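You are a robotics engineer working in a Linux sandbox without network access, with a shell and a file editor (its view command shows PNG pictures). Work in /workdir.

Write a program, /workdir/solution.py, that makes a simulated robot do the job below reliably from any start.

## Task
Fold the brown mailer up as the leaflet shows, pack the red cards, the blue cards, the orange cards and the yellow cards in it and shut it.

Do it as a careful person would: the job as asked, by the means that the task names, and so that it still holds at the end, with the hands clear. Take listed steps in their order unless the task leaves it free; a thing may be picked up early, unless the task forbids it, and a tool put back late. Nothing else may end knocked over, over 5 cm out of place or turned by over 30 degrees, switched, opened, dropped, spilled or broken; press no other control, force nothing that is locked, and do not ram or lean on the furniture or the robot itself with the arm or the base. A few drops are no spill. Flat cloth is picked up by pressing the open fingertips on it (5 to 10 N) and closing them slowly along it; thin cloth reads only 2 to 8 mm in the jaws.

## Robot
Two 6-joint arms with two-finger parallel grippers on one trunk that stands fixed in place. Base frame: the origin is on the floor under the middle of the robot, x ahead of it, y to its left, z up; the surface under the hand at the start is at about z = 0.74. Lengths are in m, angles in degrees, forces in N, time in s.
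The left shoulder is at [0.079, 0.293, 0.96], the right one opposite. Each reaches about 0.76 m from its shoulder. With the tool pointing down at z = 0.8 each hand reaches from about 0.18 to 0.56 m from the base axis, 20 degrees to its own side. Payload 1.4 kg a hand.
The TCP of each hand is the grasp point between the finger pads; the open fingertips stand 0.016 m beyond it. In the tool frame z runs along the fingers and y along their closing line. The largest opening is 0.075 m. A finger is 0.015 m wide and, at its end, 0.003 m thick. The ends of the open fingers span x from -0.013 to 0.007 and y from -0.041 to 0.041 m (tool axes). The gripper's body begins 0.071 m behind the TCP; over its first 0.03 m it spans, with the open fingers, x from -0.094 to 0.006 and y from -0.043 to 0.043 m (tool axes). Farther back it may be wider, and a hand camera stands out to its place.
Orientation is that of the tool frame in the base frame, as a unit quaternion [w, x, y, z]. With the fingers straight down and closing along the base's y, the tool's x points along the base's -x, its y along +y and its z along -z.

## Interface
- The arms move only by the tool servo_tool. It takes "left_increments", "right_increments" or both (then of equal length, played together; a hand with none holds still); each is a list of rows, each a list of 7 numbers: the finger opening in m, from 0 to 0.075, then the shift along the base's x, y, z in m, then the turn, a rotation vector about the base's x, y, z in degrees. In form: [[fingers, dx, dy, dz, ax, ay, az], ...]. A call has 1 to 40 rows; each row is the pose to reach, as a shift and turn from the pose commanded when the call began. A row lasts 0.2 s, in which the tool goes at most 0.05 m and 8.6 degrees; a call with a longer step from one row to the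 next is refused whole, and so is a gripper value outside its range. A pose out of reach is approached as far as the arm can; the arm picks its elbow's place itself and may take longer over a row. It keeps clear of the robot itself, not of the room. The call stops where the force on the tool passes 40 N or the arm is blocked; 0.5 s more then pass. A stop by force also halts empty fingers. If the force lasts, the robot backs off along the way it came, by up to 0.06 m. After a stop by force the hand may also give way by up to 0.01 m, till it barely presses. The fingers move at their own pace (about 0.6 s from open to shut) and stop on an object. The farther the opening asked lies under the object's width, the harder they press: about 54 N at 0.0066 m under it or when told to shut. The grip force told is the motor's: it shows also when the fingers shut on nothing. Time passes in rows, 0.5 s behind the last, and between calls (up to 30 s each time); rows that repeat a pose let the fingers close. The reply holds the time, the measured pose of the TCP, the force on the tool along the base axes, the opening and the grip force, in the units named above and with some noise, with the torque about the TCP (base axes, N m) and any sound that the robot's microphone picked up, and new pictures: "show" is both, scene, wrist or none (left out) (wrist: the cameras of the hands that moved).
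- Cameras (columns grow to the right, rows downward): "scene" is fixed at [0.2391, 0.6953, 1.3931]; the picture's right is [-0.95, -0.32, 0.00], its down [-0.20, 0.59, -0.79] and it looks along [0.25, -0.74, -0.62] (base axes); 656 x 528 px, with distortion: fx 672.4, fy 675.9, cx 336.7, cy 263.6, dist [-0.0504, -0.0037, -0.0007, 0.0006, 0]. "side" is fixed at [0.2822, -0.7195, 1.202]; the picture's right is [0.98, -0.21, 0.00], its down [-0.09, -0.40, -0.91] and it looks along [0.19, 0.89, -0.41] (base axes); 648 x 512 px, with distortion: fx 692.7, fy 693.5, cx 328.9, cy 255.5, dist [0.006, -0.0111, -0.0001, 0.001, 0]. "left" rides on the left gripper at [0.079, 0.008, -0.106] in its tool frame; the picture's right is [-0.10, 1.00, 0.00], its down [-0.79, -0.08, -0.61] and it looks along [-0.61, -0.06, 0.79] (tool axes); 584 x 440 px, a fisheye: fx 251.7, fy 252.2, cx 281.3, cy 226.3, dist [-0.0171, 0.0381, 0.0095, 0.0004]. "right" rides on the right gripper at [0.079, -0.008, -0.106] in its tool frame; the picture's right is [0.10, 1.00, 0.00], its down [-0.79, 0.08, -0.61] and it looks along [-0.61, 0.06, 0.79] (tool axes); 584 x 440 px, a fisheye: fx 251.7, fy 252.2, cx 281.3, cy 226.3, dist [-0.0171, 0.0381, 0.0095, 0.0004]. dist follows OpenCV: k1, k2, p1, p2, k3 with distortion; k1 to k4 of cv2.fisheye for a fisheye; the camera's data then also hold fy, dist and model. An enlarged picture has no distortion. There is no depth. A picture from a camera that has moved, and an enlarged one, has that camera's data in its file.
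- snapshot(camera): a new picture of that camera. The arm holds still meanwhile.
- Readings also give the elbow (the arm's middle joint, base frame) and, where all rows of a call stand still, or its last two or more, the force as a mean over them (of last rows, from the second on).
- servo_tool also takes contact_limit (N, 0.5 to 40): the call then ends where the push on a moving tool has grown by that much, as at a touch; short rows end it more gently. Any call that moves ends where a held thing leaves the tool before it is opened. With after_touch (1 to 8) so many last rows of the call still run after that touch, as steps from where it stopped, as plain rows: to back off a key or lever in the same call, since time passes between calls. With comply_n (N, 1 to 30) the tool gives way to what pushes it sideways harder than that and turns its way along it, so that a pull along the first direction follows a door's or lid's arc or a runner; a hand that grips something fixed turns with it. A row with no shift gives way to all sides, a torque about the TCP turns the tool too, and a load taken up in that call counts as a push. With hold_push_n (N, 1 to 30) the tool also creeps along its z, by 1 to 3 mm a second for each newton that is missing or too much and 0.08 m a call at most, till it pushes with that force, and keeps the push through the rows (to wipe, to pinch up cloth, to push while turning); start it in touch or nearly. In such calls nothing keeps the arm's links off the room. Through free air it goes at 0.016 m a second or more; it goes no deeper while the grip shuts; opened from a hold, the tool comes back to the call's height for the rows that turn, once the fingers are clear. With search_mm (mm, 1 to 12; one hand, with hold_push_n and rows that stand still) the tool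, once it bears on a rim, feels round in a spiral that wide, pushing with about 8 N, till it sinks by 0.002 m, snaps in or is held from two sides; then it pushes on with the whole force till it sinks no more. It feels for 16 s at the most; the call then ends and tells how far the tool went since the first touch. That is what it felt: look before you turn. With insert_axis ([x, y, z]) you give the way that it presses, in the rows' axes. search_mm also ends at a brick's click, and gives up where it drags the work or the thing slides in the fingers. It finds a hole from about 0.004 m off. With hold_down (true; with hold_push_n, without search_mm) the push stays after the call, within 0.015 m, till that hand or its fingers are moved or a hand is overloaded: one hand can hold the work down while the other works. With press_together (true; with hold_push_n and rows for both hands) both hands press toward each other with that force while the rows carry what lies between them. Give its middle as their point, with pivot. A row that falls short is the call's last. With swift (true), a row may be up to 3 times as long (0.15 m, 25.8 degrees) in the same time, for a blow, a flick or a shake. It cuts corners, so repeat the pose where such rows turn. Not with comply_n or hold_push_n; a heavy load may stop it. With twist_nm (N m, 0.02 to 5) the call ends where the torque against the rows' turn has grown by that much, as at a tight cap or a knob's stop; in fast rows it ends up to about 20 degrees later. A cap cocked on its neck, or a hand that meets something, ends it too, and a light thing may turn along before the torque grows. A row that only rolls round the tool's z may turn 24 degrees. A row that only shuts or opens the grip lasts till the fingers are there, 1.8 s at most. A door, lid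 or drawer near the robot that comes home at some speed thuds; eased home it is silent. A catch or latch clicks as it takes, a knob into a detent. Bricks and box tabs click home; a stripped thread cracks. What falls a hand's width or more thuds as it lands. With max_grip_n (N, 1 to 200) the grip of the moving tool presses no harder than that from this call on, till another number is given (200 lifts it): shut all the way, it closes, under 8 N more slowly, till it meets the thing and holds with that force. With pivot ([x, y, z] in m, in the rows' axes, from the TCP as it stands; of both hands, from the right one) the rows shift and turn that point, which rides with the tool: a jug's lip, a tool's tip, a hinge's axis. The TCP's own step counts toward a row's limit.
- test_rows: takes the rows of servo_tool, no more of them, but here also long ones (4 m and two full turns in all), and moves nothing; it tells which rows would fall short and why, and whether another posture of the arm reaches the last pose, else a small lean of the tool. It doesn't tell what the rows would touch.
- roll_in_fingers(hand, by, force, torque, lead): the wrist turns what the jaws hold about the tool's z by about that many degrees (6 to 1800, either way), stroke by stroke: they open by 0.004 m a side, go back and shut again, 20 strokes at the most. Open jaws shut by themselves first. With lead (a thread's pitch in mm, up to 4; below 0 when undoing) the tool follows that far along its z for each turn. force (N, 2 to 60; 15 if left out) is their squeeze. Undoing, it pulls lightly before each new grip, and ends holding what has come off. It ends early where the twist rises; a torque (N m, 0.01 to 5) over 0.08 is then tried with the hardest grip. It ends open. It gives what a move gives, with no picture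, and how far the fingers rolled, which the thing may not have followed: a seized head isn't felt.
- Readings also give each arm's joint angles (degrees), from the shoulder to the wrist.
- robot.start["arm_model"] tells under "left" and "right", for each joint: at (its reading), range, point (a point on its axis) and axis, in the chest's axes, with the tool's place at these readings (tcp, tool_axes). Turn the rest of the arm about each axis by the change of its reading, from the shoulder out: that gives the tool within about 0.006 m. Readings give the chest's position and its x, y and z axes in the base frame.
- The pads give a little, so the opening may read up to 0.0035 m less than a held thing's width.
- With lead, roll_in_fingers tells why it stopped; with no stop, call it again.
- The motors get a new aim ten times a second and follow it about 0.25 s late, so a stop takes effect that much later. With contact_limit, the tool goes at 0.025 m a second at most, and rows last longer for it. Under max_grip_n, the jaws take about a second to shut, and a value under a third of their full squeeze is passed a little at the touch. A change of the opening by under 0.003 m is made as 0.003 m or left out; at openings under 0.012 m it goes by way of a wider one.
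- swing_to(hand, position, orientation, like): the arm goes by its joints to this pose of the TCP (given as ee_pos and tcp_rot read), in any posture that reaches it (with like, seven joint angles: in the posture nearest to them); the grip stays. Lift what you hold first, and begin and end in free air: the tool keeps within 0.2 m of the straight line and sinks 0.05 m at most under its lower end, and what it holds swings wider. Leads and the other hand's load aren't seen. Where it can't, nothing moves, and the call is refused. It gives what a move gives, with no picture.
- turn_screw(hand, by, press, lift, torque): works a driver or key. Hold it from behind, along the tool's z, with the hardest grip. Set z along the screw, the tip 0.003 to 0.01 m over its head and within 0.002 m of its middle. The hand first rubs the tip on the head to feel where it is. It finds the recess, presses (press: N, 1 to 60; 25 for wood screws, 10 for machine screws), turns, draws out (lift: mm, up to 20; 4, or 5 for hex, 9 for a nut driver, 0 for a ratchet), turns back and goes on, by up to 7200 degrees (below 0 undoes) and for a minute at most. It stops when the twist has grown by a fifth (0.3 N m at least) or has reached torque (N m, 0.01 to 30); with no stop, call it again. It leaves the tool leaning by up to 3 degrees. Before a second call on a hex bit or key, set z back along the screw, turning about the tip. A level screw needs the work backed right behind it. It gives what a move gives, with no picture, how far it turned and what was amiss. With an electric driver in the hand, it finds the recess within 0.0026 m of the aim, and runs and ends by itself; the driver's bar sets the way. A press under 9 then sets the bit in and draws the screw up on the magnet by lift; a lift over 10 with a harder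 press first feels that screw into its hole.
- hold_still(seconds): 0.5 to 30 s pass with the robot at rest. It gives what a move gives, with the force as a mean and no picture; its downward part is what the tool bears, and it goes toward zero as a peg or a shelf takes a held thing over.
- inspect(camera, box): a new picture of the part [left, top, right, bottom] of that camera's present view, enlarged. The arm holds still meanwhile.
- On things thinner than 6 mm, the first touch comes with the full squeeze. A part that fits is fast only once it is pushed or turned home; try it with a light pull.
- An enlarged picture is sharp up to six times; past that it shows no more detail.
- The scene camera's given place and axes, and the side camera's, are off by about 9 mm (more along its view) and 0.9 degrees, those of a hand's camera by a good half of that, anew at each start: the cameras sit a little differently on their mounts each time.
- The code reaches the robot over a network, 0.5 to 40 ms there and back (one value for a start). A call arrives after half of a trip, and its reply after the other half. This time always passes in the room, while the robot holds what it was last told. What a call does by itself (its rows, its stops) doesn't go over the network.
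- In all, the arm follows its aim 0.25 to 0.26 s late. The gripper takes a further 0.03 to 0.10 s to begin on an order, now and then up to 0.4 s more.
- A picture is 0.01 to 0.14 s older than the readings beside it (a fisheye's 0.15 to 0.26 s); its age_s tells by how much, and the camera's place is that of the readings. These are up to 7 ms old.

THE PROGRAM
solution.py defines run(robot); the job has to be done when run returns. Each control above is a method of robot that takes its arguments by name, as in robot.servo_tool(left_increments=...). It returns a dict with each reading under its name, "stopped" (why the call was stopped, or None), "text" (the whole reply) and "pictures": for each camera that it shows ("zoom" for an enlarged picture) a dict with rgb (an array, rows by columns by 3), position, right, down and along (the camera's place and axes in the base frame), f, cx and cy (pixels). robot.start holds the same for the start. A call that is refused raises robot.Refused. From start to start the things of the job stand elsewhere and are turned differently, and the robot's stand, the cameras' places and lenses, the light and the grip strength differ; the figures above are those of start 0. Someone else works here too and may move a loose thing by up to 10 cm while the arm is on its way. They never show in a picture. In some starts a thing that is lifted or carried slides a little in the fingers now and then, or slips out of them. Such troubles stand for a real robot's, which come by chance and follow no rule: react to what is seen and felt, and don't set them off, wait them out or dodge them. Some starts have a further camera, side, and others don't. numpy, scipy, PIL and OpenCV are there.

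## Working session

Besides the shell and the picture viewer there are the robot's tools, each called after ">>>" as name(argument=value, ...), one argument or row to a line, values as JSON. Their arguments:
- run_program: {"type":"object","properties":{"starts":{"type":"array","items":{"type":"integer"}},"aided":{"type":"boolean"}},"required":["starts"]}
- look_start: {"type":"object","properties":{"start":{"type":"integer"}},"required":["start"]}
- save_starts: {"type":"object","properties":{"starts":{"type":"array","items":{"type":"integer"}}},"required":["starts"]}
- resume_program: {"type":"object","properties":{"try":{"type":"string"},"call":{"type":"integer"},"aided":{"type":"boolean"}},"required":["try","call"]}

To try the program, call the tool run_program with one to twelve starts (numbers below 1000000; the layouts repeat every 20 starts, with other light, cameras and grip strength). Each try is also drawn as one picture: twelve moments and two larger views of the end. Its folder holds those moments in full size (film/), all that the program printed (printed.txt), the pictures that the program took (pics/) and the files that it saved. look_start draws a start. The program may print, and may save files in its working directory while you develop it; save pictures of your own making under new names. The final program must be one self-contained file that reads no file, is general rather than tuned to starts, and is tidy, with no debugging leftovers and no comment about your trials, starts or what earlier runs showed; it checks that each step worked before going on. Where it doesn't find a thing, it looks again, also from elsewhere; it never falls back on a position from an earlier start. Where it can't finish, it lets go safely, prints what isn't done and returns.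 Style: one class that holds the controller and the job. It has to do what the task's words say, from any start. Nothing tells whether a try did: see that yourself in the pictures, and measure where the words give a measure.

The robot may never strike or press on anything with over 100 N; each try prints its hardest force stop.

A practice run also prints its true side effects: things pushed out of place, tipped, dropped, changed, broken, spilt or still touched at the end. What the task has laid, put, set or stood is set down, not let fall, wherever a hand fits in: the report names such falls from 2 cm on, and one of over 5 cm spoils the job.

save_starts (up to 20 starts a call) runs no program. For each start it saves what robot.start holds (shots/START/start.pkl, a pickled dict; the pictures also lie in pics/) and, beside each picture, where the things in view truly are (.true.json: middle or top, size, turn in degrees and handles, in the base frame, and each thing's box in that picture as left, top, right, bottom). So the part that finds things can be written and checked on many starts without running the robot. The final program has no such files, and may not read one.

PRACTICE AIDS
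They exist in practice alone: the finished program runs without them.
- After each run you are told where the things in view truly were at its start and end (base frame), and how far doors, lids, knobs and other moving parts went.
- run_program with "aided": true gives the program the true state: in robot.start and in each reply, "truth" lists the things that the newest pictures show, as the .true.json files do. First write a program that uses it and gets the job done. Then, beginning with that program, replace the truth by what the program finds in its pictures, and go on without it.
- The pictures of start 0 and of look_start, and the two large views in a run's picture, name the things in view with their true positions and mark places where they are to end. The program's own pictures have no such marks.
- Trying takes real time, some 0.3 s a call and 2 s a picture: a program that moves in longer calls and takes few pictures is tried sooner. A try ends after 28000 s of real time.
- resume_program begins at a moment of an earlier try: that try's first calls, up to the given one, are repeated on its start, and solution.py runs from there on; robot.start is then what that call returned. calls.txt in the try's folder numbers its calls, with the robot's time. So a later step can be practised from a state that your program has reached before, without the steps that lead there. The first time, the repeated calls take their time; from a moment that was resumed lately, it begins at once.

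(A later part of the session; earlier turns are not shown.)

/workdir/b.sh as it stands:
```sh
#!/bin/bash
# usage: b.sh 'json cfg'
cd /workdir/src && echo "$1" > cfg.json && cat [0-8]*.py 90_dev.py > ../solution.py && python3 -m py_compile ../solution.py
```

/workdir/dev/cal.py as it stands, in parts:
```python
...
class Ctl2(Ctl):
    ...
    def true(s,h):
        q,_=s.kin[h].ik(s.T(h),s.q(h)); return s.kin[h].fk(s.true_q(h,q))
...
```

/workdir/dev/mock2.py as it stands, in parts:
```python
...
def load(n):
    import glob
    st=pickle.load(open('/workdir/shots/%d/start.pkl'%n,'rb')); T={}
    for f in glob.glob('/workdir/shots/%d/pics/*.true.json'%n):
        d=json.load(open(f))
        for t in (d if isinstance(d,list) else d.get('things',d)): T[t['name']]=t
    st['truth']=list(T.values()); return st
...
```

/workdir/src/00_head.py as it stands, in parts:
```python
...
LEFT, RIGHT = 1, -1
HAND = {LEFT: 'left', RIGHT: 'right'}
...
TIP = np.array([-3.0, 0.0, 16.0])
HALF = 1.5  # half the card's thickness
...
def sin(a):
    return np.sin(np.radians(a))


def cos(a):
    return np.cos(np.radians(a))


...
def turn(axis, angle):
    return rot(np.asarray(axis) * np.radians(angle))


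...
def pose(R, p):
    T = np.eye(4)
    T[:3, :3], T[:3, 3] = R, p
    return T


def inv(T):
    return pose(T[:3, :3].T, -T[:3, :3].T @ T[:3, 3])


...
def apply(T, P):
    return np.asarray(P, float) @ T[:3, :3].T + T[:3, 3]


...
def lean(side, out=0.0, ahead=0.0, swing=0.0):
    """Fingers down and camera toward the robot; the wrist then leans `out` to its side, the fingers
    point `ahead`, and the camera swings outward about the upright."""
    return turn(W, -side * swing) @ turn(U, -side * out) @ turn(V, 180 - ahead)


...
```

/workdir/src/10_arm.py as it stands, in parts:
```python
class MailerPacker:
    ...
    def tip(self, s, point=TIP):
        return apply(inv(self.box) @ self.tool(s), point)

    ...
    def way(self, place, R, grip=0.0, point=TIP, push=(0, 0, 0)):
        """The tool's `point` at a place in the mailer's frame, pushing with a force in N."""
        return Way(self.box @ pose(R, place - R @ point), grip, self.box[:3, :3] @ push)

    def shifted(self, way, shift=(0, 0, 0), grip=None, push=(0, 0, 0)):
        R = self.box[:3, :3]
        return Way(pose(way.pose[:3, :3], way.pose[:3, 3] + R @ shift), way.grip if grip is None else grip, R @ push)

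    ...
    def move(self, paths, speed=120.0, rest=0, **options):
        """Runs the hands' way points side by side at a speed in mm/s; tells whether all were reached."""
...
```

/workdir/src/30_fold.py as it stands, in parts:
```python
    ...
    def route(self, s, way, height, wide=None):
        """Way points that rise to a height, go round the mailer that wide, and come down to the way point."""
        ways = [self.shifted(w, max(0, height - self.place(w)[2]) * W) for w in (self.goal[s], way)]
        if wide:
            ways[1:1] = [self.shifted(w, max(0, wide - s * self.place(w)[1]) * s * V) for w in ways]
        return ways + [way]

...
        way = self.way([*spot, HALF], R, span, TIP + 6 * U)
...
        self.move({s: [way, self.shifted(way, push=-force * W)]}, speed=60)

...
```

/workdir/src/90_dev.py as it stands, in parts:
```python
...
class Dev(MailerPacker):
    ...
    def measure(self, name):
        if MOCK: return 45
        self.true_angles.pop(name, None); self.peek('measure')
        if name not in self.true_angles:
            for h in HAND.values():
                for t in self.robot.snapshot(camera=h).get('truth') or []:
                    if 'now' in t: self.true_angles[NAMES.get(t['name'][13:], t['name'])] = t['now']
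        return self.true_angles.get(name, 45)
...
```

```bash
cd /workdir; cat src/30_fold.py; cat src/90_dev.py; cat src/x1.txt
```

```text
    # ---- Holding ----

    def place(self, way):
        return apply(inv(self.box) @ way.pose, TIP)

    def route(self, s, way, height, wide=None):
        """Way points that rise to a height, go round the mailer that wide, and come down to the way point."""
        ways = [self.shifted(w, max(0, height - self.place(w)[2]) * W) for w in (self.goal[s], way)]
        if wide:
            ways[1:1] = [self.shifted(w, max(0, wide - s * self.place(w)[1]) * s * V) for w in ways]
        return ways + [way]

    def hold_down(self, s, spot, R, span=0, slant=20, force=20.0):
        way = self.way([*spot, HALF], R, span, TIP + 6 * U)
        self.move({s: self.route(s, self.shifted(way, 16 * W - slant * U), 75) + [self.shifted(way, 9 * W)]})
        self.move({s: [way, self.shifted(way, push=-force * W)]}, speed=60)

    def lift_off(self, s, slant=12):
        here = self.shifted(self.goal[s])
        self.move({s: [here, here, self.shifted(here, 12 * W)]}, speed=80)
        above = self.shifted(here, 75 * W - slant * U)
        self.move({s: [self.shifted(here, 18 * W - slant * U), above, self.shifted(above, max(0, 130 - s * self.place(here)[1]) * s * V)]})

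    def park(self, *hands, height=85):
        self.move({s: self.route(s, self.way((-10, s * 235, 110), lean(s, 20, 15)), height, 200) for s in hands})

    # ---- Creasing ----

    def lift_edge(self, s, edge, inward, R, length, angle, roll):
        """Raises a flat panel by friction: a corner of a finger pad rests on the table, pushes the edge
        toward the crease and rises along its arc. Tells whether the edge stayed on the pad."""
        pad = TIP - V * 20 * np.sign(inward @ R[:, 1]) + 6 * U
        axis = np.cross(W, inward)

        def at(out, up, push=(0, 0, 0), a=0):
            return self.way(edge - out * inward + up * W, turn(axis, roll * a) @ R, 40, pad, push)

        self.move({s: self.route(s, at(8, 10), 0 if self.goal[s].grip == 40 else 75)})
        self.move({s: [at(8, -HALF), at(8, -HALF, -4 * W)]}, speed=30, rest=2)
        floor = self.tip(s, pad)[2]
        self.move({s: [at(0, floor, -2.5 * W), at(0, floor, 6 * inward - 1.5 * W)]}, speed=35, rest=2)
        first = self.tip(s, pad)
        arc = [(length * (cos(a) - 1) - 2, floor + length * sin(a), 6 * (cos(a / 2) * inward - sin(a / 2) * W) + 1.5 * W, a)
               for a in np.linspace(0, angle, 7)[1:]]
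        self.move({s: [at(*step) for step in arc]}, speed=25, rest=1)
        gone = self.tip(s, pad) - first
        radius = np.hypot(length - gone @ inward, gone[2])
        self.note('edge', floor, (edge - first) @ inward, 'radius', radius - length, 'angle', np.degrees(np.arctan2(gone[2], length - gone @ inward)))
        out, up, _, a = arc[-1]
        self.move({s: [at(out, up, a=a), at(12, 0.8 * up), at(12, 5)]}, speed=70)

    def pad_arc(self, crease, inward, R, length, angles, bite=13):
        """Way points of a finger pad that folds a panel: first by its edge, then by its face."""
        pad = TIP - V * 20 * np.sign(inward @ R[:, 1])
        slope = np.degrees(np.arcsin(inward @ R[:, 2]))
        ways = []
        for a in angles:
            along, normal = sin(a) * W - cos(a) * inward, -sin(a) * inward - cos(a) * W
            reach = bite * (sin(slope) * inward - cos(slope) * W if a < 90 - slope else -along)
            ways.append(self.way(crease + length * along + HALF * normal + reach, R, 40, pad))
        return ways

    def crease(self, s, name, edge, inward, length, ahead, swing=0, angle=55, roll=0.6, most=174, dwell=0, aside=0):
        """Lifts a flat panel, folds it right over and presses it, so that it stands as upright as card will."""
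        tilt = -1 if swing else 1
        for _ in range(4):
            self.lift_edge(s, edge, inward, lean(s, 10 * tilt, ahead, swing - 3 * tilt), length, angle, roll)
            if self.measure(name) > 11:
                break
        else:
            raise Setback('a panel could not be lifted off the table')
        R, line = lean(s, 20 * tilt, ahead, swing), edge + length * inward + aside
        arc = self.pad_arc(line, inward, R, length, np.linspace(18, most, 14))
        self.move({s: arc + [self.shifted(arc[-1], push=-5 * W)]}, speed=50, rest=2)
        self.peek('pressed')
        if dwell:
            self.robot.hold_still(seconds=dwell)
        back = self.pad_arc(line, inward, R, length, np.linspace(most, 60, 7))
        self.move({s: back + [self.shifted(back[-1], 48 * W - 8 * inward, grip=39)]}, speed=80)

    def crease_wing(self, s):
        self.hold_down(-s, (200, -s * 45), lean(-s, 25, 30))
        self.crease(s, ('wing', s), np.array([200, s * 130, 0]), -s * V, 48, ahead=33, angle=45, roll=0.4)
        self.angles['wing', s] = 82
        self.lift_off(-s)
        self.peek('wing')

    def crease_inner_wall(self, s):
        self.hold_down(-s, (-10, -s * 50), lean(-s, 0, 20, 90), 36, slant=12)
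        self.crease(s, ('top', s), np.array([0, s * 213.2, 0]), -s * V, 60, ahead=22, angle=60)
        self.angles.update({('top', s): 78, ('inner', s): 9})
        self.lift_off(-s)
        self.peek('inner')

    def swing_lid(self, s):
        """Draws the lid up by a wing, so that a finger can get under it."""
        self.hold_down(-s, (2, -s * 134), lean(-s, 0, 40, 90), 56)

        def at(a, grip, up=24):
            T = panel_poses({'back': a, ('wing', s): 86})['wing', s]
            return self.way(apply(T, (200, s * (82 + up), 0)), lean(s, 0, 25 + a / 4), grip, np.zeros(3))

        self.move({s: self.route(s, at(0, 36, 34), 90)})
        self.move({s: at(0, 0, 34)}, speed=60, rest=4, max_grip_n=10)
        self.note('wing grip', self.opening(s))
        self.move({s: [at(a, 0, 34) for a in np.linspace(0, 92, 12)]}, speed=70, rest=2)
        self.peek('swung')
        self.move({s: [at(a, 0, 34) for a in np.linspace(92, 45, 6)]}, speed=90)
        self.move({s: at(45, 36, 34)}, speed=60, rest=2, max_grip_n=200)
        self.move({s: at(45, 36, 85)})
        self.angles['back'] = 32
        self.lift_off(-s)
        self.peek('lid')

    def slide(self, target):
        """Pushes the blank over the table with both fingertips on its base."""
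        spots = {s: self.way((-15, s * 70, HALF), lean(s, 30, -5)) for s in HAND}
        self.move({s: self.route(s, self.shifted(spots[s], 9 * W), 75) for s in HAND})
        self.move({s: [spots[s], self.shifted(spots[s], push=-5 * W)] for s in HAND}, speed=40, rest=1)
        shift = target @ inv(self.box)
        ends = {s: shift @ spots[s].pose for s in HAND}
        drag = {s: 2 * unit(ends[s][:3, 3] - spots[s].pose[:3, 3] + 1e-6) - 5 * W for s in HAND}
        self.move({s: Way(ends[s], 0, drag[s]) for s in HAND}, speed=50, rest=1)
        self.box = target
        self.move({s: [Way(ends[s], 0, 0 * W), self.shifted(Way(ends[s], 0, 0 * W), 75 * W)] for s in HAND}, speed=80)

    def crease_back_wall(self, s):
        self.hold_down(-s, (-22, -s * 134), lean(-s, 0, 40, 90), 30, slant=0)
        R = lean(s, 45, 0)
        at = lambda a, gap=0: self.against({'back': a}, 'lid', (140, s * 66), R, gap=gap)
        start = at(self.angles['back'] - 8, 4)
        self.move({s: self.route(s, self.shifted(start, 45 * s * V + 12 * W), 45, 175)})
        arc = [at(a) for a in np.linspace(self.angles['back'], 158, 12)]
        self.move({s: [start] + arc + [self.shifted(arc[-1], push=-4 * W)]}, speed=50, rest=3)
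        self.peek('pressed')
        self.robot.hold_still(seconds=25)
        self.peek('dwelt')
        back = [at(a) for a in np.linspace(158, 55, 7)]
        self.move({s: back + [self.shifted(back[-1], 60 * s * V + 45 * W)]}, speed=80)
        self.angles.update(back=76)
        self.park(s)
        self.lift_off(-s)
        self.peek('back wall')

    def crease_front_wall(self, s):
        self.hold_down(-s, (32, -s * 38), lean(-s, 0, 36, 90), 44)
        self.crease(s, 'front', np.array([-121.7, s * 24, 0]), U, 57.7, ahead=25, swing=90, angle=50, roll=0.5, most=156, dwell=25, aside=45 * s * V)
        self.angles['front'] = 76
        self.lift_off(-s)
        self.peek('front wall')


import pickle, json, time, os
np.set_printoptions(precision=1, suppress=True, linewidth=170)
MOCK = False
CFG = json.load(open('/workdir/src/cfg.json'))
NAMES = {'front wall': 'front', 'back wall': 'back', 'lid': 'lid', 'tuck flap': 'flap', 'lid flap': 'flap', 'flap': 'flap'}
for _s in HAND:
    for _a, _b in (('back ear', 'back ear'), ('front ear', 'front ear'), ('outer wall', 'outer'), ('wall top', 'top'), ('inner wall', 'inner'), ('lid wing', 'wing')):
        NAMES[HAND[_s] + ' ' + _a] = (_b, _s)
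def short(n): return n if isinstance(n, str) else ''.join(w[0] for w in n[0].split()) + 'LR'[n[1] < 0]
class Proxy:
    def __init__(s, robot): s._r = robot; s.n = 0; s.start = robot.start; s.Refused = robot.Refused
    def __getattr__(s, name):
        f = getattr(s._r, name)
        def g(**kw):
            s.n += 1; r = f(**kw)
            odd = [l for l in r['text'].split('\n') if name == 'servo_tool' and not l.startswith(('t:', 'left_', 'right_', 'chest', 'left joints allow', 'right joints allow', 'stops so far'))]
            if odd: print('NOTE', s.n, [o[:230] for o in odd])
            return r
        return g
class Dev(MailerPacker):
    def note(self, *a): print(*[np.round(x, 1) if isinstance(x, (float, np.ndarray)) else x for x in a])
    def zoom(self, cam, half=190, at=(30, 0, 45)):
        p = self.first['pictures'][cam]
        C = pose(np.stack([p['right'], p['down'], p['along']], 1), 1000 * np.array(p['position']))
        P = apply(inv(C) @ self.box, at); u = P[:2] / P[2] * p['f'] + [p['cx'], p['cy']]; r = half * p['f'] / P[2]; h, w = p['rgb'].shape[:2]
        return self.robot.inspect(camera=cam, box=[int(max(0, u[0] - r)), int(max(0, u[1] - r * .8)), int(min(w, u[0] + r)), int(min(h, u[1] + r * .8))])
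    def peek(self, tag, half=230, at=(50, 0, 45), cams=('scene', 'side')):
        if MOCK: return
        A, seen = {}, {}
        for cam in cams:
            if cam not in self.first['pictures']: continue
            for t in self.zoom(cam, half, at).get('truth') or []:
                seen[t['name']] = t
                if 'now' in t: A[NAMES.get(t['name'][13:], t['name'])] = t['now']
        self.true_angles = {**getattr(self, 'true_angles', {}), **A}; self.seen = {**getattr(self, 'seen', {}), **seen}
        m = seen.get('brown mailer'); where = ''
        if m:
            self.true_box = self.box_of(seen); D = inv(self.box) @ self.true_box @ self.gauge
            where = 'off %s %.1f tilt %s' % (D[:3, 3], np.degrees(rotvec(D[:3, :3])[2]), m['tilt'])
        print('#%d t%.0f %s:' % (self.robot.n, self.reading['t'], tag), ' '.join('%s %.0f' % (short(k), v) for k, v in sorted(A.items(), key=lambda kv: short(kv[0])) if abs(v) > 0.7), where)
    def measure(self, name):
        if MOCK: return 45
        self.true_angles.pop(name, None); self.peek('measure')
        if name not in self.true_angles:
            for h in HAND.values():
                for t in self.robot.snapshot(camera=h).get('truth') or []:
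                    if 'now' in t: self.true_angles[NAMES.get(t['name'][13:], t['name'])] = t['now']
        return self.true_angles.get(name, 45)
    def box_of(self, seen):
        m = seen['brown mailer']; P, Q = [[0, 0]], [m['centre'][:2]]
        for n, t in seen.items():
            k = NAMES.get(n[13:])
            if k and 'pivot' in t:
                pn = PANELS[k]; T = panel_poses(self.true_angles)[pn.parent]
                if pn.parent == 'base' or (pn.parent in ('back', ) and abs(self.true_angles.get('back', 0)) < 1 and k == 'lid') or k[0] == 'top': P.append(apply(T, pn.point)[:2]); Q.append(t['pivot'][:2])
        P, Q = np.array(P, float), 1000 * np.array(Q); yaw = np.radians(m['yaw'] + 90)
        if len(P) > 2:
            p, q = P - P.mean(0), Q - Q.mean(0); y2 = np.arctan2((p[:, 0] * q[:, 1] - p[:, 1] * q[:, 0]).sum(), (p * q).sum()); yaw += np.clip(y2 - yaw, -0.009, 0.009)
        R = rot(yaw * W); return pose(R, [*(Q.mean(0) - R[:2, :2] @ P.mean(0)), 741.5])
    def locate(self, tag='locate'):
        if MOCK: return
        self.peek(tag); self.box = self.true_box @ self.gauge; self.angles = dict(self.true_angles)
    def checkpoint(self, name):
        pickle.dump(({k: ({s: tuple(w) for s, w in v.items()} if k == 'goal' else v) for k, v in self.__dict__.items() if k != 'robot'}, self.robot.n), open('ck_%s.pkl' % name, 'wb'))
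        print('== checkpoint', name, 'call', self.robot.n)
def run(robot):
    robot = Proxy(robot)
    if CFG.get('resume'):
        job = Dev.__new__(Dev); d, robot.n = pickle.load(open('/workdir/runs/%s/ck_%s.pkl' % tuple(CFG['resume']), 'rb')); job.__dict__.update(d); job.robot = robot; job.reading = robot.start; job.goal = {s: Way(*w) for s, w in job.goal.items()}
    else:
        job = Dev(robot); job.first = robot.start; job.true_angles = {}
        if CFG.get('cal'):
            K = pickle.load(open('/workdir/dev/cal.pkl', 'rb'))[CFG['cal']]
            job.trim = {s: K[HAND[s]][:12] for s in HAND}; job.box = K['M'].copy(); job.box[:3, 3] *= 1000
            job.goal = {s: job.goal[s]._replace(pose=job.tool(s)) for s in HAND}
            job.gauge = inv(job.box_of({t['name']: t for t in robot.start['truth']})) @ job.box
        else:
            job.box = job.box_of({t['name']: t for t in robot.start['truth']}); job.gauge = np.eye(4)
    env = dict(globals(), j=job)
    for i, step in enumerate(CFG['steps']):
        if step.startswith('@'): job.checkpoint(step[1:])
        else: exec(step, env)
def tipzoom(s,pt,half=34):
    p=j.first['pictures'][HAND[s]]; C=pose(np.stack([p['right'],p['down'],p['along']],1),1000*np.array(p['position']))
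    w,x,y,z=j.first[HAND[s]+'_tcp_rot']; T=pose(Rotation.from_quat([x,y,z,w]).as_matrix(),1000*np.array(j.first[HAND[s]+'_ee_pos']))
    P=apply(inv(C)@T,pt); r=np.hypot(P[0],P[1]); u=P[:2]/r*np.arctan2(r,P[2])*p['f']+[p['cx'],p['cy']]
    r=j.robot.inspect(camera=HAND[s],box=[int(u[0]-half),int(u[1]-half*.75),int(u[0]+half),int(u[1]+half*.75)])
    return {t['name'][13:]:t['now'] for t in r.get('truth') if abs(t.get('now',0))>.2}
def trial(s,tilt,ahead,F,sw,steps=(6,12,16),roll=0.5,g=40,L=57.7):
    inward=U; edge=np.array([-121.7,s*30,0])
    R=lean(s,-tilt,ahead,90+sw); pad=TIP-V*g/2*np.sign(inward@R[:,1])+U*6
    at=lambda out,up,push=(0,0,0),a=0: j.way(edge-out*inward+up*W,turn(V,a)@R,g,pad,push)
    j.move({s:[at(8,10)]})
    j.move({s:[at(8,-HALF),at(8,-HALF,-4*W)]},speed=25,rest=2); fl=j.tip(s,pad)[2]
    j.move({s:[at(0,fl,-2.5*W),at(0,fl,F*inward-1.5*W)]},speed=30,rest=2); t0=j.tip(s,pad); out=[]; reach=(edge-t0)@inward
    if reach>-12:
      for a in steps:
        j.move({s:at(-2-L*(1-cos(a)),fl+L*sin(a),F*(cos(a/2)*inward-sin(a/2)*W)+1.5*W,roll*a)},speed=30); d=j.tip(s,pad)-t0; out.append('%.0f/%.1f'%(np.degrees(np.arctan2(d[2],L-d@inward)),np.hypot(d[2],L-d@inward)-L))
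        out.append(tipzoom(s,pad,45).get('front wall'))
    j.move({s:[at(0,14),at(12,14)]},speed=60)
    print(j.robot.n,tilt,ahead,F,sw,'fl %.1f reach %.1f'%(fl,reach),*out)
s=LEFT
j.hold_down(-s,(32,-s*30),lean(-s,0,36,90),44,force=28)
j.move({s:j.route(s,j.way((-130,30,12),lean(s,-10,25,93),40),75)})
for a in ((10,25,6,3),(10,38,6,3),(16,38,6,3),(10,38,6,10),(10,38,9,3),(10,25,9,3),(16,25,9,10)): trial(s,*a)
j.peek('end')
```

View /workdir/start0/pics/000_scene.png

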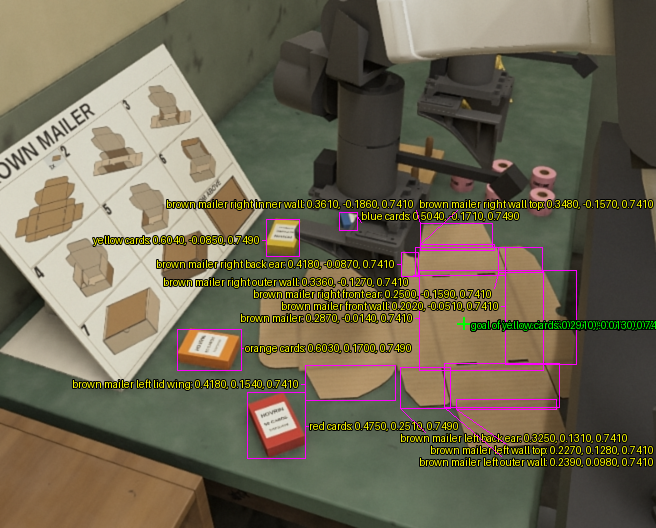

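```bash
cd /workdir; ls tmp dev runs | head -120; cat dev/mock2.py; cat tmp/c1.py
```

```text
dev:
a1.py
a2.py
a3.py
a4.py
a5.py
a6.py
a7.py
base.py
cal.pkl
cal.py
colmodel.pkl
e1.py
e2.py
e3.py
e4.py
e5.py
e6.py
e7.py
e8.py
mock.py
mock2.py
model.py

runs:
002_start0
003_start0
004_start14
004_start2
004_start5
005_start14
006_start14
007_start14
008_start14
009_start14
010_start14
011_start14
012_start14
013_start14
014_start14
015_start0
016_start14
017_start14
018_start14
019_start14
020_start14
021_start14
022_start14
023_start14
024_start14
025_start14
026_start14
027_start14
028_start14

tmp:
a1.pkl
c1.py
ck_back.pkl
ck_front.pkl
ck_inner.pkl
ck_lid.pkl
ck_wings.pkl
col2.pkl
env.py
fing.pkl
geo.py
id.pkl
k1.py
k2.py
lay.png
lay.py
log.pkl
m1.png
m2.png
mont.py
r1.png
r2.png
rect.py
"""usage: mock2.py start[,start..] [-v] ; dry-runs solution.py (dev build) without physics"""
import sys,io,contextlib,os,pickle,json
G={'__name__':'sol'}; exec(compile(open('/workdir/solution.py').read(),'solution.py','exec'),G); globals().update({k:v for k,v in G.items() if k!='__name__'})
G['DRIVE_GIVE'][:]=0; G['MOCK']=True
SP=np.array([(0,.09,0,-.118,.018),(0,.04,0,-.125,.007),(0,-.044,0,-.105,.028),(0,-.044,0,-.135,.028),(0,-.003,.038,-.085,.01),(0,-.003,-.038,-.085,.01),(0,-.078,.035,-.088,.01),(0,-.078,-.035,-.088,.01),(0,-.088,0,-.066,.01),(0,-.002,.02,-.06,.009),(0,-.002,-.02,-.06,.009),(0,-.003,0,.008,.007),(0,-.01,0,-.02,.013),(0,-.03,0,-.05,.02),(0,-.085,0,-.11,.013),
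 (1,0,0,-.03,.028),(2,.04,0,-.07,.028),(2,.07,0,-.07,.03),(2,.04,0,-.03,.028),(2,0,0,0,.036),(3,0,0,-.06,.03),(3,0,0,-.12,.03),(3,0,0,-.18,.03)])*[1,1000,1000,1000,1000]
def frame(z,x):
    z=unit(z); x=np.asarray(x,float); x=unit(x-z*(x@z)); return np.stack([x,np.cross(z,x),z],1)
def spheres(k,s,q,g=0):
    T,P,Ax=k.chain(s,q)
    if s<0: Ax=Ax*np.array([1,1,1,1,-1,-1])[:,None]
    F=[T,pose(frame(-Ax[5],-Ax[4]),P[5]),pose(frame(np.cross(Ax[4],Ax[3]),Ax[4]),P[3]),pose(frame(P[3]-P[2],Ax[3]),P[3])]
    return np.array([apply(F[int(p[0])],p[1:4]+np.array([0,(np.sign(p[2]) if i in (9,10) else 0)*g/2,0])) for i,p in enumerate(SP)])
def d_body(c):
    dx=c[:,0]-157; dz=np.maximum(790-c[:,2],c[:,2]-852); d=np.hypot(np.maximum(dx,0),np.maximum(dz,0))+np.minimum(np.maximum(dx,dz),0)-SP[:,4]; return d.min(),int(d.argmin())
def d_arms(a,b):
    d=np.linalg.norm(a[:,None]-b,axis=-1)-SP[:,4,None]-SP[:,4]; return d.min(),tuple(map(int,np.unravel_index(d.argmin(),d.shape)))
def d_table(c):
    d=c[:,2]-SP[:,4]-740; d[11:13]=1000; return d.min(),int(d.argmin())
import functools
@functools.lru_cache(200)
def hand_points(g):
    """points with radii, tool frame"""
    F=finger_points(g).reshape(4,-1,7,3)[:,::3].reshape(-1,3)
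    B=np.array([(x,y,z) for x in np.linspace(-94,6,9) for y in np.linspace(-41,41,8) for z in (-64,-74,-84) if abs(y)>40 or x in(-94,6) or z==-64])
    R=np.array([(x,k*(g/2+23),-60) for x in np.linspace(-92,3,8) for k in (1,-1)])
    P=np.vstack([F,B,R]); P=np.c_[P,np.zeros(len(P))]
    return np.vstack([P,SP[[0,2,3,14],1:],[(x,0,-124,6) for x in range(0,90,10)],[(-44,0,z,30) for z in (-160,-185)]])
def poly_dist(outline,Q):
    a=outline; d=np.roll(outline,-1,0)-a; t=np.clip(((Q[:,None,:2]-a)*d).sum(-1)/((d*d).sum(-1)+1e-9),0,1)
    e=np.linalg.norm(Q[:,None,:2]-a-t[...,None]*d,axis=-1).min(1); e[inside(outline,Q)]=0
    return np.hypot(e,Q[:,2])-1.5
def clearance(T,g,angles,skip=(),tipfree=0):
    H=hand_points(round(g)); H=H[H[:,2]<16-tipfree+.01]; P=apply(T,H[:,:3]); best=(99,None)
    for n,X in panel_poses(angles).items():
        if n is None or n in skip or abs(X[2,2]-1)<1e-3 and abs(X[2,3])<1: continue
        Q=apply(inv(X),P); near=np.abs(Q[:,2])-H[:,3]<best[0]
        if not near.any(): continue
        d=poly_dist(PANELS[n].outline,Q[near])-H[near,3]; i=d.argmin()
        if d[i]<best[0]: best=(d[i],(n,tuple(H[near][i,:3].round().astype(int).tolist())))
    return best
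def d_panels(job,T,g): return clearance(inv(job.box)@T,g,job.angles)
class Mock:
    class Refused(Exception): pass
    def __init__(m,start,tag=''):
        m.start=start; m.k=MailerPacker(m); m.q={s:m.k.joints(s) for s in HAND}; m.T={s:m.k.read_pose(s) for s in HAND}; m.g={s:start[HAND[s]+'_grip_width'] for s in HAND}; m.t=0; m.n=0; m.tag=tag; m.bad=[]; m.held={}
    def reply(m):
        r=dict(stopped=None,text='t: 0',t=round(m.t,1),pictures=dict(m.start['pictures'],zoom=m.start['pictures']['scene']),truth=[])
        for s,h in HAND.items():
            T=m.T[s] if s not in m.held else m.held[s]; q=Rotation.from_matrix(T[:3,:3]).as_quat(); r[h+'_ee_pos']=(T[:3,3]/1000).tolist(); r[h+'_tcp_rot']=[q[3],*q[:3]]; r[h+'_wrist_force']=[0,0,0]; r[h+'_grip_width']=m.g[s]; r[h+'_finger_force']=0
            r[h+'_joint angles']=list(np.insert(np.degrees(m.q[s]),2,0))
        return r
    def servo_tool(m,**kw):
        m.n+=1; R={s:kw[h+'_increments'] for s,h in HAND.items() if h+'_increments' in kw}; T0=dict(m.T); worst={}
        def note(k,v,x):
            if k not in worst or v<worst[k][0]: worst[k]=(round(float(v)),x)
        f=sys._getframe()
        while f and f.f_code.co_name!='move': f=f.f_back
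        job,speed=(f.f_locals['self'],f.f_locals['speed']) if f else (None,0)
        pushing={s:any(np.abs(w.push).max()>0 for w in f.f_locals['paths'][s]) for s in R} if f else {}
        for s in R:
            m.held.pop(s,None)
            if f and np.abs(job.goal[s].push).max()>0: m.held[s]=job.goal[s].pose
        N=len(next(iter(R.values())))
        for i in range(N):
            m.t+=0.2
            for s,rows in R.items():
                r=rows[i]; m.g[s]=r[0]; m.T[s]=pose(rot(np.radians(r[4:]))@T0[s][:3,:3],T0[s][:3,3]+1000*np.array(r[1:4])); m.q[s],ok=m.k.solve(s,m.T[s],m.q[s]); lim=m.k.arm[s]['range']; mg=np.degrees(np.minimum(m.q[s]-lim[:,0],lim[:,1]-m.q[s]))
                if not ok or mg.min()<5: note('ik '+HAND[s],mg.min() if ok else -99,('%d/%d'%(i,N),'j%d'%(mg.argmin()+1)))
            c={s:spheres(m.k,s,m.q[s],1000*m.g[s]) for s in HAND}
            for s in R:
                for n,f in (('body',d_body),('table',d_table)):
                    d,j=f(c[s])
                    if d<(28 if n=='body' else -999 if pushing.get(s) else 5): note(n+' '+HAND[s],d,('%d/%d'%(i,N),j))
            for s in R:
                if speed>=100 and not pushing[s]:
                    d,j=d_panels(job,m.T[s],1000*m.g[s])
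                    if d<4: note('card '+HAND[s],d,('%d/%d'%(i,N),j))
            d,j=d_arms(c[1],c[-1])
            if d<5: note('arms',d,('%d/%d'%(i,N),j))
        m.t+=0.5
        if worst:
            f=sys._getframe(); where=[]
            while f:
                if f.f_code.co_filename=='solution.py' and f.f_code.co_name not in('g','play','move','run'): where.append('%s:%d'%(f.f_code.co_name,f.f_lineno))
                f=f.f_back
            m.bad.append(worst); print('!!',m.tag,'call',m.n,where[::-1],worst,file=sys.stderr)
        return m.reply()
    def other(m,**kw): m.n+=1; return m.reply()
    snapshot=inspect=hold_still=test_rows=other
def load(n):
    import glob
    st=pickle.load(open('/workdir/shots/%d/start.pkl'%n,'rb')); T={}
    for f in glob.glob('/workdir/shots/%d/pics/*.true.json'%n):
        d=json.load(open(f))
        for t in (d if isinstance(d,list) else d.get('things',d)): T[t['name']]=t
    st['truth']=list(T.values()); return st
if __name__=='__main__':
    os.chdir('/workdir/tmp'); G['CFG'].pop('resume',None); G['CFG'].pop('cal',None); G['CFG']['steps']=G['CFG'].get('before',[])+G['CFG']['steps']
    for n in (range(20) if sys.argv[1]=='all' else map(int,sys.argv[1].split(','))):
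        m=Mock(load(n),n)
        with contextlib.redirect_stdout(io.StringIO()) as o: G['run'](m)
        if '-v' in sys.argv: print(o.getvalue())
    print('dry run done: %d calls %.0f s'%(m.n,m.t))
exec(open('/workdir/dev/mock2.py').read().split("if __name__")[0])
def T(place,R,pt=TIP+6*U): return pose(R,np.array(place)-R@pt)
A={('wing',1):82,('wing',-1):82,'front':76}
for a in (60,136,150):
    print(a,clearance(T((-22,-134,1.5),lean(-1,0,40,90)),30,{**A,'back':a}))
A.update({'back':32})
for a in (0,140,150): print(a,clearance(T((32,-38,1.5),lean(-1,0,36,90)),44,{**A,'front':a}))
```

```bash
cd /workdir; ls runs/002_start0 runs/002_start0/pics | head -40; ls runs/028_start14 ; cat runs/028_start14/printed.txt; python3 -c "
import json,glob
d=json.load(open(glob.glob('/workdir/shots/14/pics/*scene.true.json')[0]))
for t in (d if isinstance(d,list) else d.get('things',d)): print(t)
" | cut -c1-330
```

```text
runs/002_start0:
calls.txt
film
film.png
pics
printed.txt
solution.py

runs/002_start0/pics:
000_left.json
000_left.png
000_right.json
000_right.png
000_scene.json
000_scene.png
000_side.json
000_side.png
001_scene.json
001_scene.png
002_zoom.json
002_zoom.png
003_zoom.json
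003_zoom.png
004_zoom.json
004_zoom.png
005_zoom.json
005_zoom.png
006_zoom.json
006_zoom.png
007_zoom.json
007_zoom.png
008_zoom.json
008_zoom.png
009_zoom.json
009_zoom.png
010_zoom.json
010_zoom.png
calls.txt
film
film.png
pics
printed.txt
solution.py
#59 t104 locate: beR 1 feR 1 off [-7.3  2.1  0. ] 2.0 tilt 0
72 10 25 6 3 fl 1.8 reach -3.9 5/-1.2 5.2 52/-26.9 None 66/-26.2 None
82 10 38 6 3 fl 2.0 reach -5.0 4/-1.0 3.7 44/-24.1 None 71/-25.4 None
92 16 38 6 3 fl 2.7 reach 2.6 68/-30.4 None 79/-25.8 None 82/-23.2 None
102 10 38 6 10 fl 1.9 reach -5.4 5/-0.8 4.7 47/-24.9 None 71/-25.3 None
112 10 38 9 3 fl 2.2 reach -7.2 4/-1.0 3.8 8/-1.0 8.8 88/-23.5 None
122 10 25 9 3 fl 1.7 reach -6.6 6/-1.2 5.4 10/-1.2 10.4 92/-25.6 None
132 16 25 9 10 fl 2.2 reach -6.6 4/-1.0 3.8 9/-1.0 9.4 84/-24.7 None
#134 t177 end: back 10 beR 1 feR 1 lid 6 off [ 1.7 -0.4  0. ] -0.5 tilt 0
{'name': 'brown mailer', 'centre': [0.387, -0.012, 0.741], 'size': [0.186, 0.128, 0.003], 'yaw': -91.0, 'tilt': 0, 'foot_top_z': [0.74, 0.743], 'box': [256, 269, 360, 347]}
{'name': 'red cards', 'centre': [0.493, 0.213, 0.749], 'size': [0.045, 0.068, 0.018], 'yaw': 0.0, 'tilt': 0, 'foot_top_z': [0.74, 0.758], 'box': [280, 382, 327, 431]}
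{'name': 'brown mailer inside', 'top': [0.391, -0.012, 0.743], 'size': [0.142, 0.101], 'yaw': -91.0}
{'name': 'blue cards', 'centre': [0.595, -0.2, 0.749], 'size': [0.045, 0.068, 0.018], 'yaw': 2.0, 'tilt': 0, 'foot_top_z': [0.74, 0.758], 'box': [155, 262, 188, 293]}
{'name': 'orange cards', 'centre': [0.585, 0.191, 0.749], 'size': [0.045, 0.068, 0.018], 'yaw': 10.0, 'tilt': 0, 'foot_top_z': [0.74, 0.758], 'box': [215, 393, 266, 444]}
{'name': 'yellow cards', 'centre': [0.673, -0.243, 0.749], 'size': [0.045, 0.068, 0.018], 'yaw': -17.0, 'tilt': 0, 'foot_top_z': [0.74, 0.758], 'box': [112, 262, 142, 291]}
{'name': 'pink ticket roll', 'centre': [0.288, -0.433, 0.755], 'size': [0.04, 0.04, 0.03], 'yaw': -65.0, 'tilt': 0, 'foot_top_z': [0.74, 0.77], 'box': [264, 182, 280, 201]}
{'name': 'pink ticket roll', 'centre': [0.36, -0.432, 0.755], 'size': [0.04, 0.04, 0.03], 'yaw': -15.0, 'tilt': 0, 'foot_top_z': [0.74, 0.77], 'box': [236, 189, 254, 208]}
{'name': 'pink ticket roll', 'centre': [0.422, -0.388, 0.755], 'size': [0.04, 0.04, 0.03], 'yaw': 10.0, 'tilt': 0, 'foot_top_z': [0.74, 0.77], 'box': [217, 202, 235, 222]}
{'name': 'pink ticket roll', 'centre': [0.284, -0.36, 0.755], 'size': [0.04, 0.04, 0.03], 'yaw': -90.0, 'tilt': 0, 'foot_top_z': [0.74, 0.77], 'box': [276, 195, 294, 214]}
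{'name': 'pink ticket roll', 'centre': [0.356, -0.358, 0.755], 'size': [0.04, 0.04, 0.03], 'yaw': -40.0, 'tilt': 0, 'foot_top_z': [0.74, 0.77], 'box': [248, 202, 266, 222]}
{'name': 'peg stand', 'centre': [0.547, -0.39, 0.767], 'size': [0.16, 0.15, 0.054], 'yaw': -90.0, 'tilt': 0, 'foot_top_z': [0.74, 0.794], 'box': [132, 193, 215, 254]}
{'name': 'brown mailer right inner wall', 'centre': [0.384, -0.198, 0.741], 'handles': [[0.384, -0.219, 0.741]], 'moves': 'turns', 'axis': [-1.0, 0.02, 0.0], 'pivot': [0.385, -0.17, 0.741], 'now': 0.0, 'shut_open': [90.0, 0.0], 'box': [240, 240, 303, 268]}
{'name': 'brown mailer left inner wall', 'centre': [0.391, 0.175, 0.741], 'handles': [[0.391, 0.196, 0.741]], 'moves': 'turns', 'axis': [1.0, -0.02, 0.0], 'pivot': [0.39, 0.146, 0.741], 'now': 0.0, 'shut_open': [90.0, 0.0], 'box': [309, 348, 390, 395]}
{'name': 'brown mailer right wall top', 'centre': [0.385, -0.167, 0.741], 'moves': 'turns', 'axis': [-1.0, 0.02, 0.0], 'pivot': [0.385, -0.163, 0.741], 'now': 0.0, 'shut_open': [90.0, 0.0], 'box': [248, 253, 304, 270]}
{'name': 'brown mailer left wall top', 'centre': [0.39, 0.143, 0.741], 'moves': 'turns', 'axis': [1.0, -0.02, 0.0], 'pivot': [0.39, 0.139, 0.741], 'now': 0.0, 'shut_open': [90.0, 0.0], 'box': [309, 345, 375, 371]}
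```

View /workdir/tmp/lay.png

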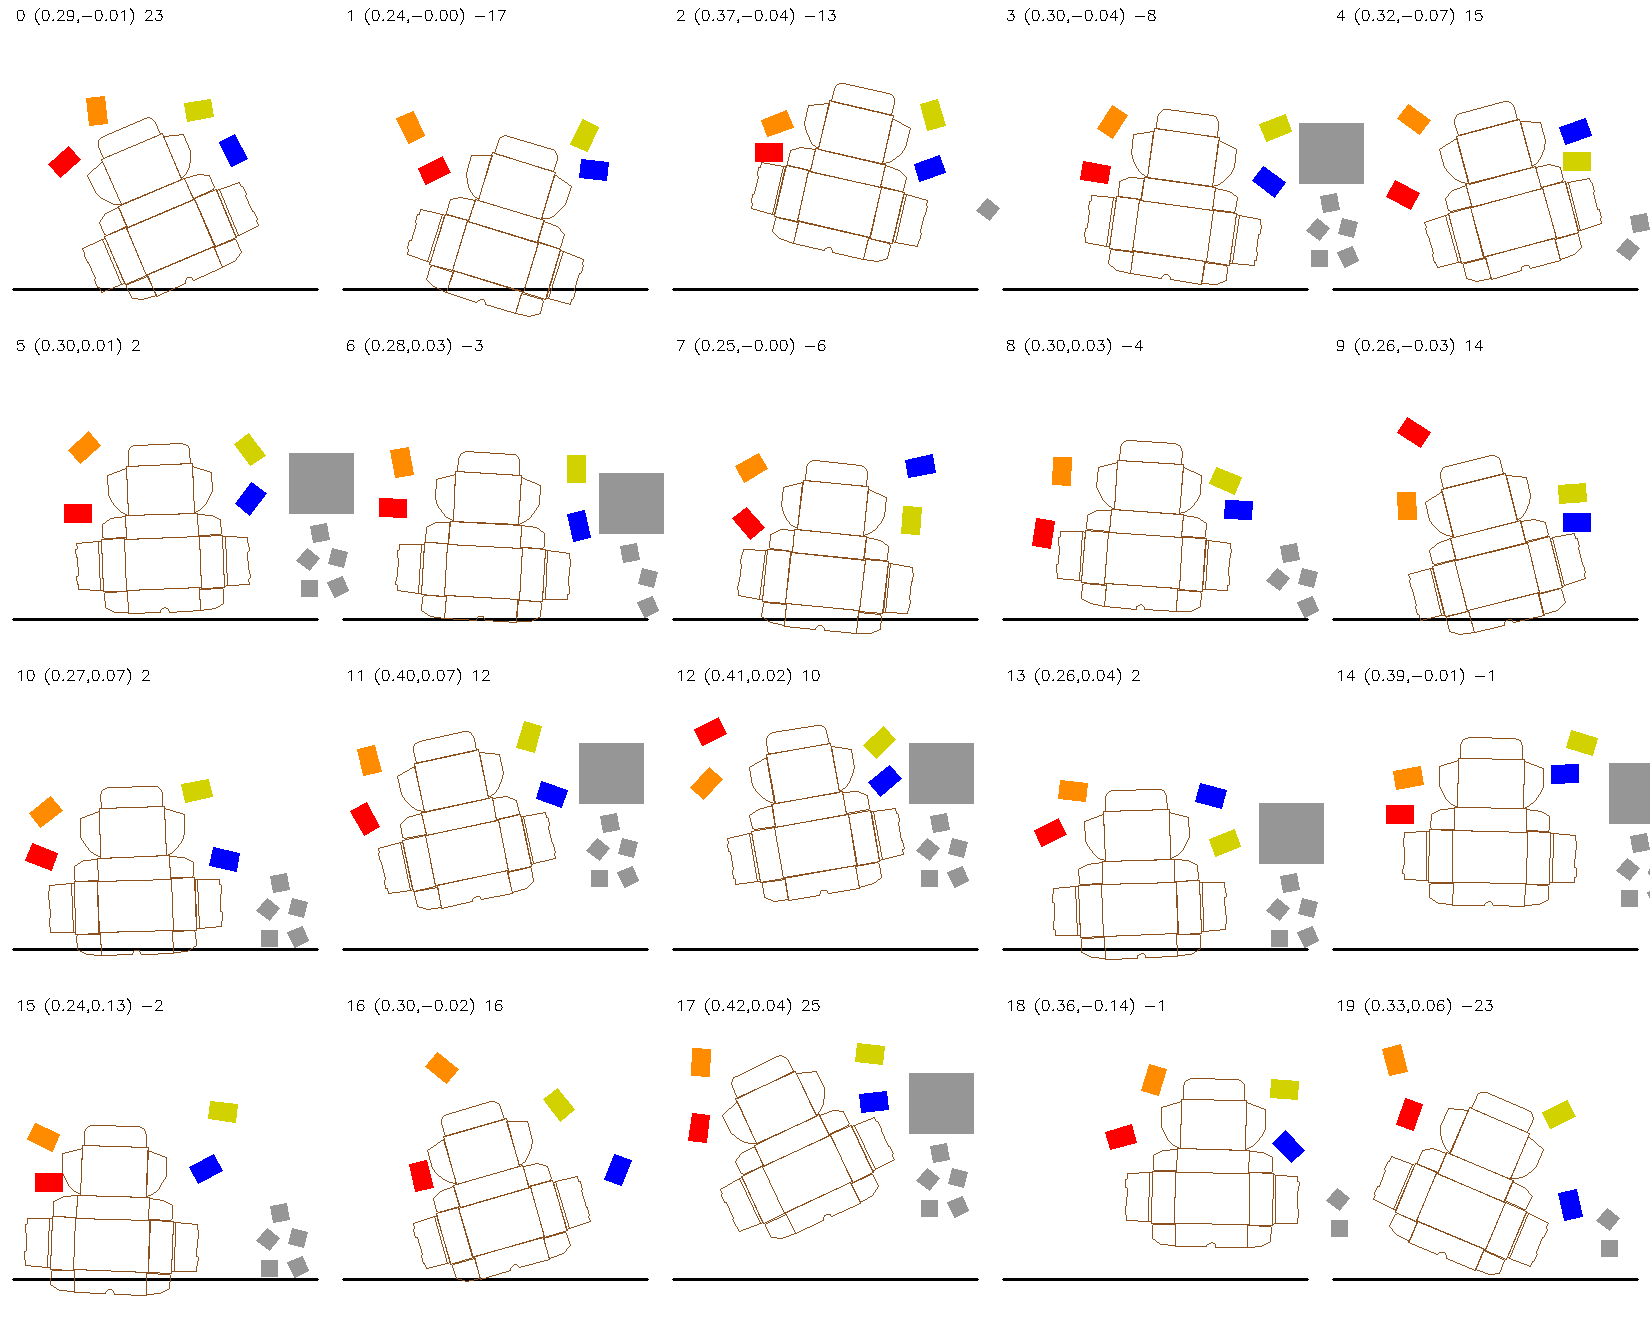

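```bash
cd /workdir; python3 - <<'E'
import re
p='src/30_fold.py'; t=open(p).read()
t=t.replace("self.hold_down(-s, (2, -s * 134), lean(-s, 0, 40, 90), 56)","self.hold_down(-s, (-10, -s * 55), lean(-s, 35, 0), force=28)")
t=t.replace("np.linspace(0, 92, 12)","np.linspace(0, 84, 12)").replace("np.linspace(92, 45, 6)","np.linspace(84, 40, 6)").replace("at(45, 36, 34)","at(40, 36, 34)").replace("at(45, 36, 85)","at(40, 36, 85)")
open(p,'w').write(t)
E
cat > src/x1.txt <<'E'
def tipzoom(s,pt,half=34):
    p=j.first['pictures'][HAND[s]]; C=pose(np.stack([p['right'],p['down'],p['along']],1),1000*np.array(p['position']))
    w,x,y,z=j.first[HAND[s]+'_tcp_rot']; T=pose(Rotation.from_quat([x,y,z,w]).as_matrix(),1000*np.array(j.first[HAND[s]+'_ee_pos']))
    P=apply(inv(C)@T,pt); r=np.hypot(P[0],P[1]); u=P[:2]/r*np.arctan2(r,P[2])*p['f']+[p['cx'],p['cy']]
    r=j.robot.inspect(camera=HAND[s],box=[int(u[0]-half),int(u[1]-half*.75),int(u[0]+half),int(u[1]+half*.75)])
    return {t['name'][13:]:t['now'] for t in r.get('truth') if abs(t.get('now',0))>.2}
def trial(s,tilt,ahead,F,sw,steps=(6,12,18,26,36),roll=0.5,g=40,L=57.7):
    inward=U; edge=np.array([-121.7,s*24,0])
    R=lean(s,-tilt,ahead,90+sw); pad=TIP-V*g/2*np.sign(inward@R[:,1])+U*6
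    at=lambda out,up,push=(0,0,0),a=0: j.way(edge-out*inward+up*W,turn(V,a)@R,g,pad,push)
    H=j.goal[-s]; B=j.shifted(H,push=-28*W-0.55*F*U)
    j.move({s:[at(8,10)]})
    j.move({s:[at(8,-HALF),at(8,-HALF,-4*W)]},speed=25,rest=2); fl=j.tip(s,pad)[2]
    j.move({s:[at(0,fl,-2.5*W),at(0,fl,F*inward-1.5*W)],-s:[H,B]},speed=30,rest=2); t0=j.tip(s,pad); out=[]; reach=(edge-t0)@inward
    if reach>-16:
      for a in steps:
        j.move({s:at(-2-L*(1-cos(a)),fl+L*sin(a),F*(cos(a/2)*inward-sin(a/2)*W)+1.5*W,roll*a)},speed=30); d=j.tip(s,pad)-t0; rr=np.hypot(d[2],L-d@inward)-L; out.append('%.0f/%.1f'%(np.degrees(np.arctan2(d[2],L-d@inward)),rr))
        if rr<-12: break
        out.append(tipzoom(s,pad,45).get('front wall'))
    j.move({s:[j.shifted(j.goal[s]),at(12,24)],-s:H},speed=60)
    print(j.robot.n,tilt,ahead,F,sw,'fl %.1f reach %.1f'%(fl,reach),*out)
    return j.measure('front')
s=LEFT
j.hold_down(-s,(32,-s*0),lean(-s,0,36,90),44,force=28)
j.move({s:j.route(s,j.way((-130,24,12),lean(s,-10,25,93),40),75)})
for a in ((10,25,12,3),(10,25,15,3),(5,25,15,3),(10,25,18,3)):
    if trial(s,*a)>6: break
E
./b.sh '{"cal":14,"resume":["025_start14","wings"],"before":["j.angles.update({(\"wing\",1):82,(\"wing\",-1):82})"],"steps":["j.locate()","j.swing_lid(LEFT)","j.locate()","j.slide(pose(np.eye(3),[395,10,j.box[2,3]]))","j.locate()","@slid","exec(open(\"/workdir/src/x1.txt\").read())"]}'; python3 dev/mock2.py 14
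```

```text
dry run done: 31 calls 57 s
```

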